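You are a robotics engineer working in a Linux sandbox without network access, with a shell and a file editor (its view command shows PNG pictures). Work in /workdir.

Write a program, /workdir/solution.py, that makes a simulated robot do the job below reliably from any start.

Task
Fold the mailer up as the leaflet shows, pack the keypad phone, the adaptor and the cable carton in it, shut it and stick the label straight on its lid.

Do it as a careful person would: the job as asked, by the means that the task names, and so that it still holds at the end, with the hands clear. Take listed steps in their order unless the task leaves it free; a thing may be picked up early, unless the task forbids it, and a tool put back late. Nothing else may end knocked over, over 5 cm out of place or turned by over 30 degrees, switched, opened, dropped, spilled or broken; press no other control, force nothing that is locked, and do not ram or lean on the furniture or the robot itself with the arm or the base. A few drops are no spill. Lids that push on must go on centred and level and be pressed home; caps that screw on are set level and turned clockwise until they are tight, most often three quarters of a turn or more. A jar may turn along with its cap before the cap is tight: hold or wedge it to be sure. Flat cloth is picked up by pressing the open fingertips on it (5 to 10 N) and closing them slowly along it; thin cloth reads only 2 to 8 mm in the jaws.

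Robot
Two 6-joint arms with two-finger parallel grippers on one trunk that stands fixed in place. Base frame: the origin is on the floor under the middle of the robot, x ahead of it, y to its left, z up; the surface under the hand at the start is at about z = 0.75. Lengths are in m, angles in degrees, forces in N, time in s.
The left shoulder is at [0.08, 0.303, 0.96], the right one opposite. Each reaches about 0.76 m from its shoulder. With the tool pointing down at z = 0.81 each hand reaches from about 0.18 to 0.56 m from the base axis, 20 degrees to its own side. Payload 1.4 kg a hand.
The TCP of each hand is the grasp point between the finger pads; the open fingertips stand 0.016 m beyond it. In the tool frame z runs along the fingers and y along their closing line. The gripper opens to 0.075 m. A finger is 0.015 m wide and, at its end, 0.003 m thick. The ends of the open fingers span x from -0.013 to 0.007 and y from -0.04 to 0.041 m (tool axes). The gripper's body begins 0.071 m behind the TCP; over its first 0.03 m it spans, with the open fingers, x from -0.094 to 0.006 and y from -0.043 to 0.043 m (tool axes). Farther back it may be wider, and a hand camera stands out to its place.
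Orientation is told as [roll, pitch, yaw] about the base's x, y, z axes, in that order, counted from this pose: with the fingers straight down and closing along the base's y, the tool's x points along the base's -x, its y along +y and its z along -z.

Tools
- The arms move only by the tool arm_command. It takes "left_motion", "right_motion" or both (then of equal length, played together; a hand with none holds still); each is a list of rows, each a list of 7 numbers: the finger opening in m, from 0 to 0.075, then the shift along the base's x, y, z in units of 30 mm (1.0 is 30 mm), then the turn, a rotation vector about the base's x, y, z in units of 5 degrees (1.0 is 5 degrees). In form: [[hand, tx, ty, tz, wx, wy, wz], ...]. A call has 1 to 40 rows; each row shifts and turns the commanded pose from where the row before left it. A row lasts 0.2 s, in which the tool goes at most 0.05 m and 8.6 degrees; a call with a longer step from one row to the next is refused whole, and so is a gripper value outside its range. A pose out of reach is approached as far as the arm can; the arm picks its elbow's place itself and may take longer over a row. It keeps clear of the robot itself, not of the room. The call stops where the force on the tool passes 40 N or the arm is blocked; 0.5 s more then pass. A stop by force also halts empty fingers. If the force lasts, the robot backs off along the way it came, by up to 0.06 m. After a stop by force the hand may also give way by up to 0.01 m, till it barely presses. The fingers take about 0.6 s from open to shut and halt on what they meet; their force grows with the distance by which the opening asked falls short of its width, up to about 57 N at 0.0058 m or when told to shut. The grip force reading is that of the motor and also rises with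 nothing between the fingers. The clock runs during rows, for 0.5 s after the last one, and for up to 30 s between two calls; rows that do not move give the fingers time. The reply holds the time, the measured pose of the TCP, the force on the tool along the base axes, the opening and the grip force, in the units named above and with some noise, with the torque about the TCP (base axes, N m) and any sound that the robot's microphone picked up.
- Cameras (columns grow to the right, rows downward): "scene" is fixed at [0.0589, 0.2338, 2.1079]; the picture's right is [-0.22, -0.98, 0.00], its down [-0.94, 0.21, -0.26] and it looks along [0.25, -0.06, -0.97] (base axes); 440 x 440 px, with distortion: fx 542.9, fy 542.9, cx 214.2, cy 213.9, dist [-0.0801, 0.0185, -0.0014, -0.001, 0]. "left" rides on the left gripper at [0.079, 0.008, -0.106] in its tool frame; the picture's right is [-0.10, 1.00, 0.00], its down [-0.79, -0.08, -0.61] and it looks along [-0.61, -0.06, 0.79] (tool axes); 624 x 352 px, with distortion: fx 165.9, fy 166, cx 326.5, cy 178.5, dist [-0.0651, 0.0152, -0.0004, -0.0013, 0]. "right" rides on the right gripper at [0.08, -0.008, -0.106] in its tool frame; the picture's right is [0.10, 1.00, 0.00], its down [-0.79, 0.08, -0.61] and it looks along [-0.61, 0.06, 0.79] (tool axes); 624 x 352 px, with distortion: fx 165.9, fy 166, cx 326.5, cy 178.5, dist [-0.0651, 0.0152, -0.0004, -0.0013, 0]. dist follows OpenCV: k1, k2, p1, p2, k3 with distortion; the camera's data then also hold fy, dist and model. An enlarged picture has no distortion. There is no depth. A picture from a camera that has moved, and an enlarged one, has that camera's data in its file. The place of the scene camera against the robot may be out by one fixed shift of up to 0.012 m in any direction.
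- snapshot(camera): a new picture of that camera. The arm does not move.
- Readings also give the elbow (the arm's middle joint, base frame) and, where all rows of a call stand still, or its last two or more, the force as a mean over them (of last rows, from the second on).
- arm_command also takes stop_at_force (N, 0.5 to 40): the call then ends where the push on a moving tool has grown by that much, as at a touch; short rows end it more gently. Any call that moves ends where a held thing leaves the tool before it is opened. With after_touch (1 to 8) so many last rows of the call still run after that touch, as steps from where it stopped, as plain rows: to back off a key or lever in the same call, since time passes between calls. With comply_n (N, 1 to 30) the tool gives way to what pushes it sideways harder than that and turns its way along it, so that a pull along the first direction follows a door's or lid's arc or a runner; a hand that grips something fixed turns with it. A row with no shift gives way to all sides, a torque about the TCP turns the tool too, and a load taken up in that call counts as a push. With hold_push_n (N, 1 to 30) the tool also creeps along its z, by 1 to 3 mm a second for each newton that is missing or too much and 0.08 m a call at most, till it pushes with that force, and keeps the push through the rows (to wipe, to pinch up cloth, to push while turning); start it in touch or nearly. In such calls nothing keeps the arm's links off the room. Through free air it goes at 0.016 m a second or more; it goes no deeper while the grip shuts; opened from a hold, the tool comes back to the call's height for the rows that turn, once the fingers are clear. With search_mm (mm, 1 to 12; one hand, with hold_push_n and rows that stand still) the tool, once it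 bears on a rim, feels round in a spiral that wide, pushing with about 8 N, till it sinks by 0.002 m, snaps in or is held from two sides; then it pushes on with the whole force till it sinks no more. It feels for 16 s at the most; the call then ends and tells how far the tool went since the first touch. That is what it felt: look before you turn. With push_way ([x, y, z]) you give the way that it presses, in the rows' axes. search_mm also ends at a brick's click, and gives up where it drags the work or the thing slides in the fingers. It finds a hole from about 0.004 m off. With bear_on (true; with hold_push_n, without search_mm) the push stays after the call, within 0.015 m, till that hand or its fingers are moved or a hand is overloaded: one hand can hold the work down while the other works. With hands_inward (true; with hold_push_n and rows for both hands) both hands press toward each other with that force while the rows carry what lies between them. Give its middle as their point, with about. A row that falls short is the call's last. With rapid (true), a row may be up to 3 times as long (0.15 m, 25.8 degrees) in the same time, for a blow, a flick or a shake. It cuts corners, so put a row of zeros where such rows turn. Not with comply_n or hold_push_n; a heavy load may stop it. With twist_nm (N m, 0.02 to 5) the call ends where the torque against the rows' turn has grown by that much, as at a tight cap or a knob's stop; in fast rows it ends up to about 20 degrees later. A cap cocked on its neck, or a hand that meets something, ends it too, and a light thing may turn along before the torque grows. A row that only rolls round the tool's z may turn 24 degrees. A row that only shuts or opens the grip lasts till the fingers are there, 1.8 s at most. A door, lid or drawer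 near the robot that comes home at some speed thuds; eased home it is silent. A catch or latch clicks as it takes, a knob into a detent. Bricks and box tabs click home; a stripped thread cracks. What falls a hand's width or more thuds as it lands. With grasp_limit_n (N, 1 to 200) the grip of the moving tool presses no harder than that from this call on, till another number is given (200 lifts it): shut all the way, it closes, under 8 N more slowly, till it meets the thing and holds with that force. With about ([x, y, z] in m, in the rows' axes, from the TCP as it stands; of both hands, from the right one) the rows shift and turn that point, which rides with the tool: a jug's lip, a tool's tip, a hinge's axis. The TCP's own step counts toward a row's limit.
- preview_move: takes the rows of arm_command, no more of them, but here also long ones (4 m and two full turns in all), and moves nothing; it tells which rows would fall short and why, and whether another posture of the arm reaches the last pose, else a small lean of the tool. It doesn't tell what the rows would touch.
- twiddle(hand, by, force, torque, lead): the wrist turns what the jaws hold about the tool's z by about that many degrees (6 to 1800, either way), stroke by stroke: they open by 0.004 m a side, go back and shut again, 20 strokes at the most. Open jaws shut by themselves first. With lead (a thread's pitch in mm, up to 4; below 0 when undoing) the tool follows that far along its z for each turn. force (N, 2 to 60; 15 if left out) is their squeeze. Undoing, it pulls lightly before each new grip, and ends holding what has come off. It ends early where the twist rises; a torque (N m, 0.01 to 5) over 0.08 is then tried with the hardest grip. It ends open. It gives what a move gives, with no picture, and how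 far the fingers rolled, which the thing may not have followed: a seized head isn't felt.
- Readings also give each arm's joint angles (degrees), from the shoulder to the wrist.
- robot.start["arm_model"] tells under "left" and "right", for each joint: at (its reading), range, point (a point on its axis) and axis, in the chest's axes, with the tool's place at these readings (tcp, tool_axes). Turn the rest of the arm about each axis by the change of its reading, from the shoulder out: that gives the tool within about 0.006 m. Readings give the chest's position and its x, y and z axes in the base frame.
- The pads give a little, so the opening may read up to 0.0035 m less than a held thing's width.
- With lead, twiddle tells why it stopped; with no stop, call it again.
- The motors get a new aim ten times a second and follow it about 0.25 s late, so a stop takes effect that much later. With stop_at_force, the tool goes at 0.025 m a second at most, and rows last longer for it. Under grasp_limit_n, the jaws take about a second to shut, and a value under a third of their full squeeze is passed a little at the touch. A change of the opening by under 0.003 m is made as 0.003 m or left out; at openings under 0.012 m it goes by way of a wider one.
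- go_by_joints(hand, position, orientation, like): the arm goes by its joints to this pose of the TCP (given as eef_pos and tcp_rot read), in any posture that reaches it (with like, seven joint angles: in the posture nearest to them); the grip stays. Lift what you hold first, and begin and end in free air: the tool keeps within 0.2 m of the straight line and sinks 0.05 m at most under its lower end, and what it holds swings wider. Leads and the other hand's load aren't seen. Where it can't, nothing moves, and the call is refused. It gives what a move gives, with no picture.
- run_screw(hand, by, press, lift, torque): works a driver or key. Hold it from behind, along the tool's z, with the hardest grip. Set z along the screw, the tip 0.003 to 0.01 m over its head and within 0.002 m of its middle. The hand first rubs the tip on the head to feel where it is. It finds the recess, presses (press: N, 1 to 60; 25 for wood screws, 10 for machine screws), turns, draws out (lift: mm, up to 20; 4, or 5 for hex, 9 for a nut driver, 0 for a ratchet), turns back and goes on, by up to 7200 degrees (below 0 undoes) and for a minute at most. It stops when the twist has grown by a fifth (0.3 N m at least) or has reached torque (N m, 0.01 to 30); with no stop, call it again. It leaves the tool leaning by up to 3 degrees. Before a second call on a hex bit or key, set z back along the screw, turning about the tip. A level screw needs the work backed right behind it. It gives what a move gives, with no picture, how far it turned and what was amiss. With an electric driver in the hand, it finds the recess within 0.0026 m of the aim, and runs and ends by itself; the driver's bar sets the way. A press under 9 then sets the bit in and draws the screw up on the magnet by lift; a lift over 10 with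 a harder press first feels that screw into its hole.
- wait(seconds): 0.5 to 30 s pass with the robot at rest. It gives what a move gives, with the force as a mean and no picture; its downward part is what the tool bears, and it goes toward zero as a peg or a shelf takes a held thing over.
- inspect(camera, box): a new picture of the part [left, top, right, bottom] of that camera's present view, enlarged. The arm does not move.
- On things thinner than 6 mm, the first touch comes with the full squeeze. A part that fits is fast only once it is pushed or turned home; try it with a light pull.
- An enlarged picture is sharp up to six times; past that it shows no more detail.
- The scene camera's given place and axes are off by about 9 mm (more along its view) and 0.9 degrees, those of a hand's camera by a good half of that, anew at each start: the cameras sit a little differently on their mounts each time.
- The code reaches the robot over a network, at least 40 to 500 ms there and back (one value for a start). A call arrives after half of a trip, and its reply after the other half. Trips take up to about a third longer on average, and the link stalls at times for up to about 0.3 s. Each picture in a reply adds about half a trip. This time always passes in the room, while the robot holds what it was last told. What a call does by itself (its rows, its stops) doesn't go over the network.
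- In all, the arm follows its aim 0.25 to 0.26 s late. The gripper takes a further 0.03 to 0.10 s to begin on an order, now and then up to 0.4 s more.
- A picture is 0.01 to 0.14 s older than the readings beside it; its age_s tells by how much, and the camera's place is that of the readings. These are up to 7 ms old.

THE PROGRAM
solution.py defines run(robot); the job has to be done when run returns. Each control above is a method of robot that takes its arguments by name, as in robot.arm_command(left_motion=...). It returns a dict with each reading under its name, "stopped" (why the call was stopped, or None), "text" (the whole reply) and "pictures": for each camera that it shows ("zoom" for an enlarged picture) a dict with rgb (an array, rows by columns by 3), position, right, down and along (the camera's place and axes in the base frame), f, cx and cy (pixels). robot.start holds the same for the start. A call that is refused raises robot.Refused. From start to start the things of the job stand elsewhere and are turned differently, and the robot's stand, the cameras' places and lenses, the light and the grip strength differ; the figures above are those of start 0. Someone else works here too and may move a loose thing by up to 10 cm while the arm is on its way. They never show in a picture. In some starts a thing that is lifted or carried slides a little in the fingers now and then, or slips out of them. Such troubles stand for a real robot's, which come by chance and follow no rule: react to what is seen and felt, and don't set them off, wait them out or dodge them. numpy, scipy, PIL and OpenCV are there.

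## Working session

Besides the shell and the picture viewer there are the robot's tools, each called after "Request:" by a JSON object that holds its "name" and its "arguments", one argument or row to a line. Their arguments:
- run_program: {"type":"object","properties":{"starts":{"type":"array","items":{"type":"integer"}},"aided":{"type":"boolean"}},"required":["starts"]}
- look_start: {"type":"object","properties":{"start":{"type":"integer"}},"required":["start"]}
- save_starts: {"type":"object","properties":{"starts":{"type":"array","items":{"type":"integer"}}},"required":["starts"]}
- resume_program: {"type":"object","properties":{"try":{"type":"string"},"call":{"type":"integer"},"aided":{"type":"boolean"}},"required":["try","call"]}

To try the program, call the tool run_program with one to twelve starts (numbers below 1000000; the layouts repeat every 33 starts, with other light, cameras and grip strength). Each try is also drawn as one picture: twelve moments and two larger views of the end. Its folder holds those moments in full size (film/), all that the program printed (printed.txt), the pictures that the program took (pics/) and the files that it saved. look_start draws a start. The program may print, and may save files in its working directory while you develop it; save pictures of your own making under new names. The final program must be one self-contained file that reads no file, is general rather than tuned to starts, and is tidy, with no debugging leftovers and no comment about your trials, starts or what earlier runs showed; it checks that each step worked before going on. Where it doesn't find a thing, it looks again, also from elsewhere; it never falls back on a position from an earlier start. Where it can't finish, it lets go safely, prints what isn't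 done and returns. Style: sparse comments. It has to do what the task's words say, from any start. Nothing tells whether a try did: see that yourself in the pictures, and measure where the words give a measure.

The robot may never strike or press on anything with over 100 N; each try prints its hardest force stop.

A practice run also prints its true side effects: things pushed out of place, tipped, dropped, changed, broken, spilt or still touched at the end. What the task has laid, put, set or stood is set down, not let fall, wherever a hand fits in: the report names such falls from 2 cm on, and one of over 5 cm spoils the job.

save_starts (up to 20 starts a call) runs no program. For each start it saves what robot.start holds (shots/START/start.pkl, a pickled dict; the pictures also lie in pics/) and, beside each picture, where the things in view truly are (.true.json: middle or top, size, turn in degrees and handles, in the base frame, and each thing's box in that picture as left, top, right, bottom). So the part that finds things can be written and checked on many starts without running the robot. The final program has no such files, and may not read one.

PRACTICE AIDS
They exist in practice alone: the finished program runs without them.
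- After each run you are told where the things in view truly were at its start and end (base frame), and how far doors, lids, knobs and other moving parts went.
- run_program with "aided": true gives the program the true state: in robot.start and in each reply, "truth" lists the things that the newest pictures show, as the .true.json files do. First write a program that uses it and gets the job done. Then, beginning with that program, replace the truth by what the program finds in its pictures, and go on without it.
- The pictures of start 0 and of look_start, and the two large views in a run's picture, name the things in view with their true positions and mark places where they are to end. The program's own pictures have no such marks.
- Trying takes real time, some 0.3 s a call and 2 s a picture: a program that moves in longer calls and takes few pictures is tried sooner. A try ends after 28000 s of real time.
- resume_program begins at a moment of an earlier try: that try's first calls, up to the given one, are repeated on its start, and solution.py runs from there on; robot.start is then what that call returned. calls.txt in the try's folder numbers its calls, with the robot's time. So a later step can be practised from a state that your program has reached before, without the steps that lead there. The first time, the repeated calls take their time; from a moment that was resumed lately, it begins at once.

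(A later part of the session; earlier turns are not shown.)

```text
truly, parts that move: mailer left front ear turns from 90 (shut) to 0 (open) degrees: -0 at the start, -0 to 172 on the way, 91.2 at the end; mailer left outer wall turns from 90 (shut) to 0 (open) degrees: -0 at the start, -0 to 2.5 on the way, 0.1 at the end; mailer left wall top turns from 90 (shut) to 0 (open) degrees: 0 at the start, -0.1 to 0 on the way, -0.1 at the end; mailer left inner wall turns from 90 (shut) to 0 (open) degrees: 0 at the start, -0.1 to 0 on the way, -0.1 at the end; mailer left lid wing turns from 90 (shut) to 0 (open) degrees: 0 at the start, 0 to 11.4 on the way, 1.2 at the end; mailer front wall turns from 90 (shut) to 0 (open) degrees: 0 at the start, 0 to 100.5 on the way, 85.3 at the end; mailer left back ear turns from 90 (shut) to 0 (open) degrees: 0 at the start, -2.8 to 169.1 on the way, 91.4 at the end; mailer back wall turns from 90 (shut) to 0 (open) degrees: -0 at the start, -0 to 139.9 on the way, 76.6 at the end
all steps

start 1020: the program ran to its end; ended at 812 s after 522 calls; force stops 0; side effects: none; picture: runs/104_start1020/film.png
truly, at the start (base frame, m): mailer middle [0.39, 0.009, 0.751], turned -102.0 degrees; keypad phone middle [0.403, 0.298, 0.758], turned 41.0 degrees; mailer inside top [0.394, 0.009, 0.753], turned -102.0 degrees; adaptor middle [0.518, 0.315, 0.761], turned -96.0 degrees; cable carton middle [0.575, 0.164, 0.759], turned -20.0 degrees; label middle [0.522, -0.275, 0.825], turned -112.0 degrees; mailer left front ear middle [0.333, 0.141, 0.751], turned to -0.0 degrees (shut 90.0, open 0.0); mailer left inner wall middle [0.432, 0.201, 0.751], turned to 0.0 degrees (shut 90.0, open 0.0);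 mailer left wall top middle [0.425, 0.168, 0.751], turned to 0.0 degrees (shut 90.0, open 0.0); mailer right front ear middle [0.284, -0.086, 0.751], turned to -0.0 degrees (shut 90.0, open 0.0); mailer left outer wall middle [0.418, 0.134, 0.751], turned to -0.0 degrees (shut 90.0, open 0.0); mailer right outer wall middle [0.363, -0.115, 0.751], turned to -0.0 degrees (shut 90.0, open 0.0); green lead middle [0.403, 0.401, 0.752]; mailer right wall top middle [0.356, -0.149, 0.751], turned to 0.0 degrees (shut 90.0, open 0.0); mailer front wall middle [0.307, 0.028, 0.751], turned to -0.0 degrees (shut 90.0, open 0.0); mailer right inner wall middle [0.349, -0.183, 0.751], turned to 0.0 degrees (shut 90.0, open 0.0)
truly, at the end (base frame, m): mailer middle [0.4, 0.021, 0.751], turned -92.0 degrees; keypad phone middle [0.623, 0.254, 0.758], turned 74.0 degrees; mailer inside top [0.404, 0.02, 0.753], turned -92.0 degrees; adaptor middle [0.518, 0.315, 0.761], turned -96.0 degrees; cable carton middle [0.429, 0.309, 0.759], turned -91.0 degrees; label middle [0.522, -0.275, 0.825], turned -112.0 degrees; blue lead middle [0.403, 0.513, 0.752]; green lead middle [0.403, 0.401, 0.752]; blue plug middle [0.51, 0.537, 0.754], turned -90.0 degrees; yellow plug middle [0.514, 0.599, 0.755], turned -90.0 degrees; blue plug middle [0.511, 0.489, 0.755], turned -90.0 degrees; green plug middle [0.512, 0.425, 0.756], turned -90.0 degrees; green plug middle [0.512, 0.377, 0.756], turned -90.0 degrees; mailer right inner wall middle [0.393, -0.176, 0.753], turned to 1.0 degrees (shut 90.0, open 0.0); label feeder middle [0.569, -0.294, 0.787], turned -112.0 degrees; mailer right wall top middle [0.394, -0.142, 0.752], turned to 0.9 degrees (shut 90.0, open 0.0)
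truly, parts that move: mailer left front ear turns from 90 (shut) to 0 (open) degrees: -0 at the start, -0 to 172 on the way, 94.8 at the end; mailer left inner wall turns from 90 (shut) to 0 (open) degrees: 0 at the start, 0 to 124.5 on the way, 21.2 at the end; mailer left wall top turns from 90 (shut) to 0 (open) degrees: 0 at the start, -0.1 to 65.7 on the way, 11.6 at the end; mailer right front ear turns from 90 (shut) to 0 (open) degrees: -0 at the start, -0 to 172 on the way, 89.3 at the end; mailer left outer wall turns from 90 (shut) to 0 (open) degrees: -0 at the start, -0.4 to 90.5 on the way, 12.3 at the end; mailer right outer wall turns from 90 (shut) to 0 (open) degrees: -0 at the start, -0.1 to 9 on the way, 0.3 at the end; mailer right wall top turns from 90 (shut) to 0 (open) degrees: 0 at the start, -0.9 to 1.8 on the way, 0.9 at the end; mailer front wall turns from 90 (shut) to 0 (open) degrees: -0 at the start, -0 to 99.9 on the way, 49.3 at the end
exception in fold_left_side

start 1015: the program ran to its end; ended at 820 s after 509 calls; force stops 0; side effects: none; picture: runs/104_start1015/film.png
truly, at the start (base frame, m): mailer middle [0.36, -0.057, 0.751], turned -86.0 degrees; keypad phone middle [0.534, 0.164, 0.758], turned 2.0 degrees; mailer inside top [0.364, -0.057, 0.753], turned -86.0 degrees; adaptor middle [0.302, 0.255, 0.761], turned 130.0 degrees; cable carton middle [0.413, 0.299, 0.759], turned 108.0 degrees; label middle [0.451, -0.356, 0.825], turned -90.0 degrees; mailer left inner wall middle [0.345, 0.139, 0.751], turned to 0.0 degrees (shut 90.0, open 0.0); mailer left wall top middle [0.348, 0.105, 0.751], turned to 0.0 degrees (shut 90.0, open 0.0); mailer left outer wall middle [0.35, 0.07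, 0.751], turned to -0.0 degrees (shut 90.0, open 0.0); mailer left front ear middle [0.267, 0.052, 0.751], turned to -0.0 degrees (shut 90.0, open 0.0); mailer left back ear middle [0.435, 0.065, 0.751], turned to 0.0 degrees (shut 90.0, open 0.0); mailer front wall middle [0.275, -0.064, 0.751], turned to 0.0 degrees (shut 90.0, open 0.0); mailer left lid wing middle [0.521, 0.063, 0.751], turned to 0.0 degrees (shut 90.0, open 0.0); mailer back wall middle [0.446, -0.051, 0.751], turned to -0.0 degrees (shut 90.0, open 0.0); label feeder middle [0.502, -0.356, 0.787], turned -90.0 degrees; mailer right inner wall middle [0.375, -0.253, 0.751], turned to 0.0 degrees (shut 90.0, open 0.0)
truly, at the end (base frame, m): mailer middle [0.412, 0.018, 0.751], turned -90.0 degrees; keypad phone middle [0.545, 0.26, 0.758], turned 30.0 degrees; mailer inside top [0.416, 0.018, 0.753], turned -90.0 degrees; adaptor middle [0.274, 0.192, 0.761], turned 131.0 degrees; cable carton middle [0.413, 0.299, 0.759], turned 108.0 degrees; label middle [0.451, -0.356, 0.825], turned -90.0 degrees; blue lead middle [0.353, 0.513, 0.752]; green lead middle [0.353, 0.401, 0.752]; blue plug middle [0.46, 0.537, 0.754], turned -90.0 degrees; yellow plug middle [0.464, 0.599, 0.755], turned -90.0 degrees; blue plug middle [0.461, 0.489, 0.755], turned -90.0 degrees; label feeder middle [0.502, -0.356, 0.787], turned -90.0 degrees; green plug middle [0.462, 0.425, 0.756], turned -90.0 degrees; green plug middle [0.462, 0.377, 0.756], turned -90.0 degrees; mailer right inner wall middle [0.414, -0.179, 0.753], turned to 0.7 degrees (shut 90.0, open 0.0); mailer right wall top middle [0.413, -0.145, 0.752], turned to 1.0 degrees (shut 90.0, open 0.0)
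truly, parts that move: mailer left inner wall turns from 90 (shut) to 0 (open) degrees: 0 at the start, 0 to 123.1 on the way, 20.3 at the end; mailer left wall top turns from 90 (shut) to 0 (open) degrees: 0 at the start, -0.6 to 67.4 on the way, 11.3 at the end; mailer left outer wall turns from 90 (shut) to 0 (open) degrees: -0 at the start, -0.1 to 90.8 on the way, 12.3 at the end; mailer left front ear turns from 90 (shut) to 0 (open) degrees: -0 at the start, -0 to 172 on the way, 90.4 at the end; mailer left back ear turns from 90 (shut) to 0 (open) degrees: 0 at the start, -12.9 to 168.3 on the way, 86.7 at the end; mailer front wall turns from 90 (shut) to 0 (open) degrees: 0 at the start, 0 to 97.7 on the way, 48.3 at the end; mailer left lid wing turns from 90 (shut) to 0 (open) degrees: 0 at the start, 0 to 12.2 on the way, 1.2 at the end; mailer back wall turns from 90 (shut) to 0 (open) degrees: -0 at the start, -0 to 143.5 on the way, 76 at the end
exception in fold_left_side

start 1016: the program ran to its end; ended at 820 s after 499 calls; force stops 0; side effects: none; picture: runs/104_start1016/film.png
truly, at the start (base frame, m): mailer middle [0.287, -0.006, 0.751], turned -87.0 degrees; keypad phone middle [0.449, 0.282, 0.758], turned -29.0 degrees; mailer inside top [0.291, -0.006, 0.753], turned -87.0 degrees; adaptor middle [0.546, 0.2, 0.761], turned 151.0 degrees; cable carton middle [0.654, 0.294, 0.759], turned 137.0 degrees; label middle [0.428, -0.308, 0.825], turned -72.0 degrees; mailer left inner wall middle [0.277, 0.19, 0.751], turned to 0.0 degrees (shut 90.0, open 0.0); mailer left wall top middle [0.279, 0.156, 0.751], turned to 0.0 degrees (shut 90.0, open 0.0); mailer left back ear middle [0.365, 0.114, 0.751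], turned to 0.0 degrees (shut 90.0, open 0.0); mailer left outer wall middle [0.28, 0.121, 0.751], turned to -0.0 degrees (shut 90.0, open 0.0); mailer left lid wing middle [0.451, 0.11, 0.751], turned to 0.0 degrees (shut 90.0, open 0.0); mailer right outer wall middle [0.293, -0.133, 0.751], turned to -0.0 degrees (shut 90.0, open 0.0); mailer right front ear middle [0.209, -0.127, 0.751], turned to -0.0 degrees (shut 90.0, open 0.0); mailer front wall middle [0.202, -0.01, 0.751], turned to -0.0 degrees (shut 90.0, open 0.0); mailer left front ear middle [0.197, 0.106, 0.751], turned to -0.0 degrees (shut 90.0, open 0.0); mailer right wall top middle [0.295, -0.168, 0.751], turned to 0.0 degrees (shut 90.0, open 0.0)
truly, at the end (base frame, m): mailer middle [0.415, 0.083, 0.751], turned -85.0 degrees; keypad phone middle [0.541, 0.296, 0.758], turned -120.0 degrees; mailer inside top [0.419, 0.084, 0.753], turned -85.0 degrees; adaptor middle [0.357, 0.367, 0.761], turned 90.0 degrees; cable carton middle [0.654, 0.294, 0.759], turned 137.0 degrees; label middle [0.428, -0.308, 0.825], turned -72.0 degrees; blue lead middle [0.303, 0.563, 0.752]; green lead middle [0.303, 0.451, 0.752]; blue plug middle [0.411, 0.539, 0.755], turned -90.0 degrees; green plug middle [0.412, 0.475, 0.756], turned -90.0 degrees; green plug middle [0.412, 0.427, 0.756], turned -90.0 degrees; label feeder middle [0.476, -0.291, 0.787], turned -72.0 degrees; mailer left inner wall middle [0.401, 0.232, 0.801], turned to 75.3 degrees (shut 90.0, open 0.0); mailer left wall top middle [0.4, 0.242, 0.771], turned to 23.1 degrees (shut 90.0, open 0.0); mailer left front ear middle [0.351, 0.175, 0.79], turned to 78.7 degrees (shut 90.0, open 0.0); mailer left outer wall middle [0.403,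 0.209, 0.76], turned to 15.5 degrees (shut 90.0, open 0.0)
truly, parts that move: mailer left inner wall turns from 90 (shut) to 0 (open) degrees: 0 at the start, 0 to 131.4 on the way, 75.3 at the end; mailer left wall top turns from 90 (shut) to 0 (open) degrees: 0 at the start, 0 to 50.1 on the way, 23.1 at the end; mailer left back ear turns from 90 (shut) to 0 (open) degrees: 0 at the start, -7.2 to 166.1 on the way, 85.8 at the end; mailer left outer wall turns from 90 (shut) to 0 (open) degrees: -0 at the start, -0 to 90.6 on the way, 15.5 at the end; mailer left lid wing turns from 90 (shut) to 0 (open) degrees: 0 at the start, -0.4 to 14.1 on the way, 1.9 at the end; mailer right outer wall turns from 90 (shut) to 0 (open) degrees: -0 at the start, -0 to 9.4 on the way, 0.7 at the end; mailer right front ear turns from 90 (shut) to 0 (open) degrees: -0 at the start, -0 to 172 on the way, 75.2 at the end; mailer front wall turns from 90 (shut) to 0 (open) degrees: -0 at the start, -0 to 100 on the way, 50 at the end
exception in fold_left_side
```

```bash
cd /workdir; cat exp.py; ls runs | tail -20
```

```text
KEYS={1011: [0.0817, 0.1566, 2.1221], 1013: [0.1573, -0.0998, 1.7612], 1014: [0.1572, -0.0784, 2.1119], 1022: [0.2639, -0.1343, 1.8402], 151: [0.1844, -0.3602, 1.7297], 134: [0.3819, 0.1498, 1.725], 152: [0.2717, 0.0016, 1.7932], 187: [0.2999, 0.02, 1.7846], 118: [0.2377, -0.0645, 1.7662], 1020: [0.116, -0.0752, 1.7062], 1015: [0.1012, -0.0695, 1.7305], 1016: [0.0486, -0.0408, 2.1632]}

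LIMIT=[800]
_note=Spy.note
def note(s,r):
    _note(s,r)
    if s.clock>LIMIT[0] and LIMIT[0]>0:
        LIMIT[0]=-1; raise RuntimeError('time up')
Spy.note=note

_roll=Worker.roll_side
def roll_side(self,hand):
    def look(tag,folds):
        old=self.mailer.folds; self.mailer.folds=old|folds
        print('   LOOK',tag); self.measure(('back',),0.02); say('look',*HANDS); self.mailer.folds=old
        self.eyes.take(OTHER[hand])
    if hand=='left': look('raised',{'left outer':84,'left top':7,'left inner':7})
    r=_roll(self,hand)
    if not r: look('failed',{'left outer':84,'left top':60,'left inner':110})
    return r
Worker.roll_side=roll_side

D=unit(vec(-1,0,-1.3))
def clamp2(self,hand,limit=6,rock=0,target=86):
    def slid(mm,push): return self.on_ears(hand,0.012-0.001*mm,0.022-0.0013*mm,push=push)
    def done(): return float(np.dot(self.frame.into(arm.actual.point())-first,D))/0.00164
    def tell(tag): print('   CL',tag,'seen %.1f true %.1f fw %.1f done %.1f drag %.1f g %.1f w %.1f'%(self.mailer.folds['back'],now('back wall'),now('front wall'),done(),drag,self.squeeze(hand),1000*arm.reading.w),np.round(self.frame.into(arm.actual.point())*1000,1),np.round(arm.force))
    move,arm,drag,last=self.rig.move,self.arm[hand],0.0,None
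    self.straddle_ears(hand,0.012,0.022)
    first=self.frame.into(slid(0,(0,0,0)).point())
    for k in range(3):
        if k: move(1,rest=3,options={'grasp_limit_n':200},**{hand:slid(0,(0,0,0)).opened(0.008*(k-1))})
        move(1,rest=6,options={'grasp_limit_n':limit},**{hand:slid(0,(0,0,0))})
        tell('pinch')
        if self.squeeze(hand)<18: break
    for _ in range(9):
        seen=self.mailer.folds['back']=self.measure(('back',),0.02)[1].folds['back']
        tell('look')
        lack=target-seen
        if abs(lack)<1.4 or done()>14: break
        if drag*lack<=0: drag=2*np.sign(lack)
        elif abs(seen-last)<min(2.5,0.5*abs(lack)) and not rock: drag=np.clip(drag+1.5*np.sign(lack),-9,9)
        last=seen
        aim=slid(done()+np.clip(0.55*lack,-3.5,3.5),drag*D)
        if rock:
            move(0.0015,**{hand:aim})
            move(0.002,2.5,right=[self.grip('right',a).pushing(-12*UP) for a in (87-rock*np.sign(lack),87)])
        else: move(0.0015,**{hand:aim})
    move(0.003,**{hand:slid(done(),-1.5*UP)}); tell('unload')
    slide=done()
    for lim in (200,45,200):
        move(0.003,rest=3,options={'grasp_limit_n':lim},**{hand:self.arm[hand].aim})
        if self.squeeze(hand)>35 and lim==200: break
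    move(0.003,**{hand:slid(slide,-min(12,0.35*self.squeeze(hand))*UP)}); tell('end')


def run(robot):
    p=vec(*robot.start['pictures']['scene']['position'])
    s=min(KEYS,key=lambda k:np.linalg.norm(p-KEYS[k]))
    print('START',s)
    if s in (1011,1013,1014,1022):
        LIMIT[0]=830
        old=Worker.clamp_ears; flat=Worker.flatten_side
        def flatten(self,hand):
            Worker.clamp_ears=clamp2; return flat(self,hand)
        Worker.flatten_side=flatten
        steps(robot,last='fold_right_side'); return
    if s in (1020,1015,1016):
        sw,ws,flat,sf=Worker.set_walls,Worker.walls_stand,Worker.flatten_side,Worker.stand_front
        def bad(self):
            if self.mailer.folds['back']<72: self.stand_back(); self.track('back')
            self.stand_front('right',{1015:77}.get(s,87))
            clamp2(self,'left',6,0,{1020:77,1016:92}.get(s,86))
            self.leave('right'); self.track('back')
        def flatten(self,hand):
            Worker.set_walls,Worker.walls_stand,Worker.clamp_ears=sw,ws,clamp2; return flat(self,hand)
        Worker.set_walls,Worker.walls_stand,Worker.flatten_side=bad,lambda *a:True,flatten
        steps(robot,last='fold_right_side'); return
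    j=steps(robot,last='fold_left_ears')
    V=[(3,0),(6,0),(6,6),(1.5,0)]
    try:
        for k in range(12):
            limit,rock=V[(k+s)%4]
            if not j.pinches('right'):
                j.leave(*HANDS); j.find('back'); j.secure('right','ears',j.take_front)
            if j.mailer.folds['back']<70: j.stand_back(); j.track('back')
            j.stand_front('right',87)
            print('   TRIAL',limit,rock,'t=%.0f'%SPY.clock)
            clamp2(j,'left',limit,rock)
            j.leave('left'); j.track('back')
    except Exception: print('#### end',traceback.format_exc()[-400:])
103_start1016
103_start1020
103_start1022
103_start118
103_start134
103_start151
103_start152
103_start187
104_start1011
104_start1013
104_start1014
104_start1015
104_start1016
104_start1020
104_start1022
104_start118
104_start134
104_start151
104_start152
104_start187
```

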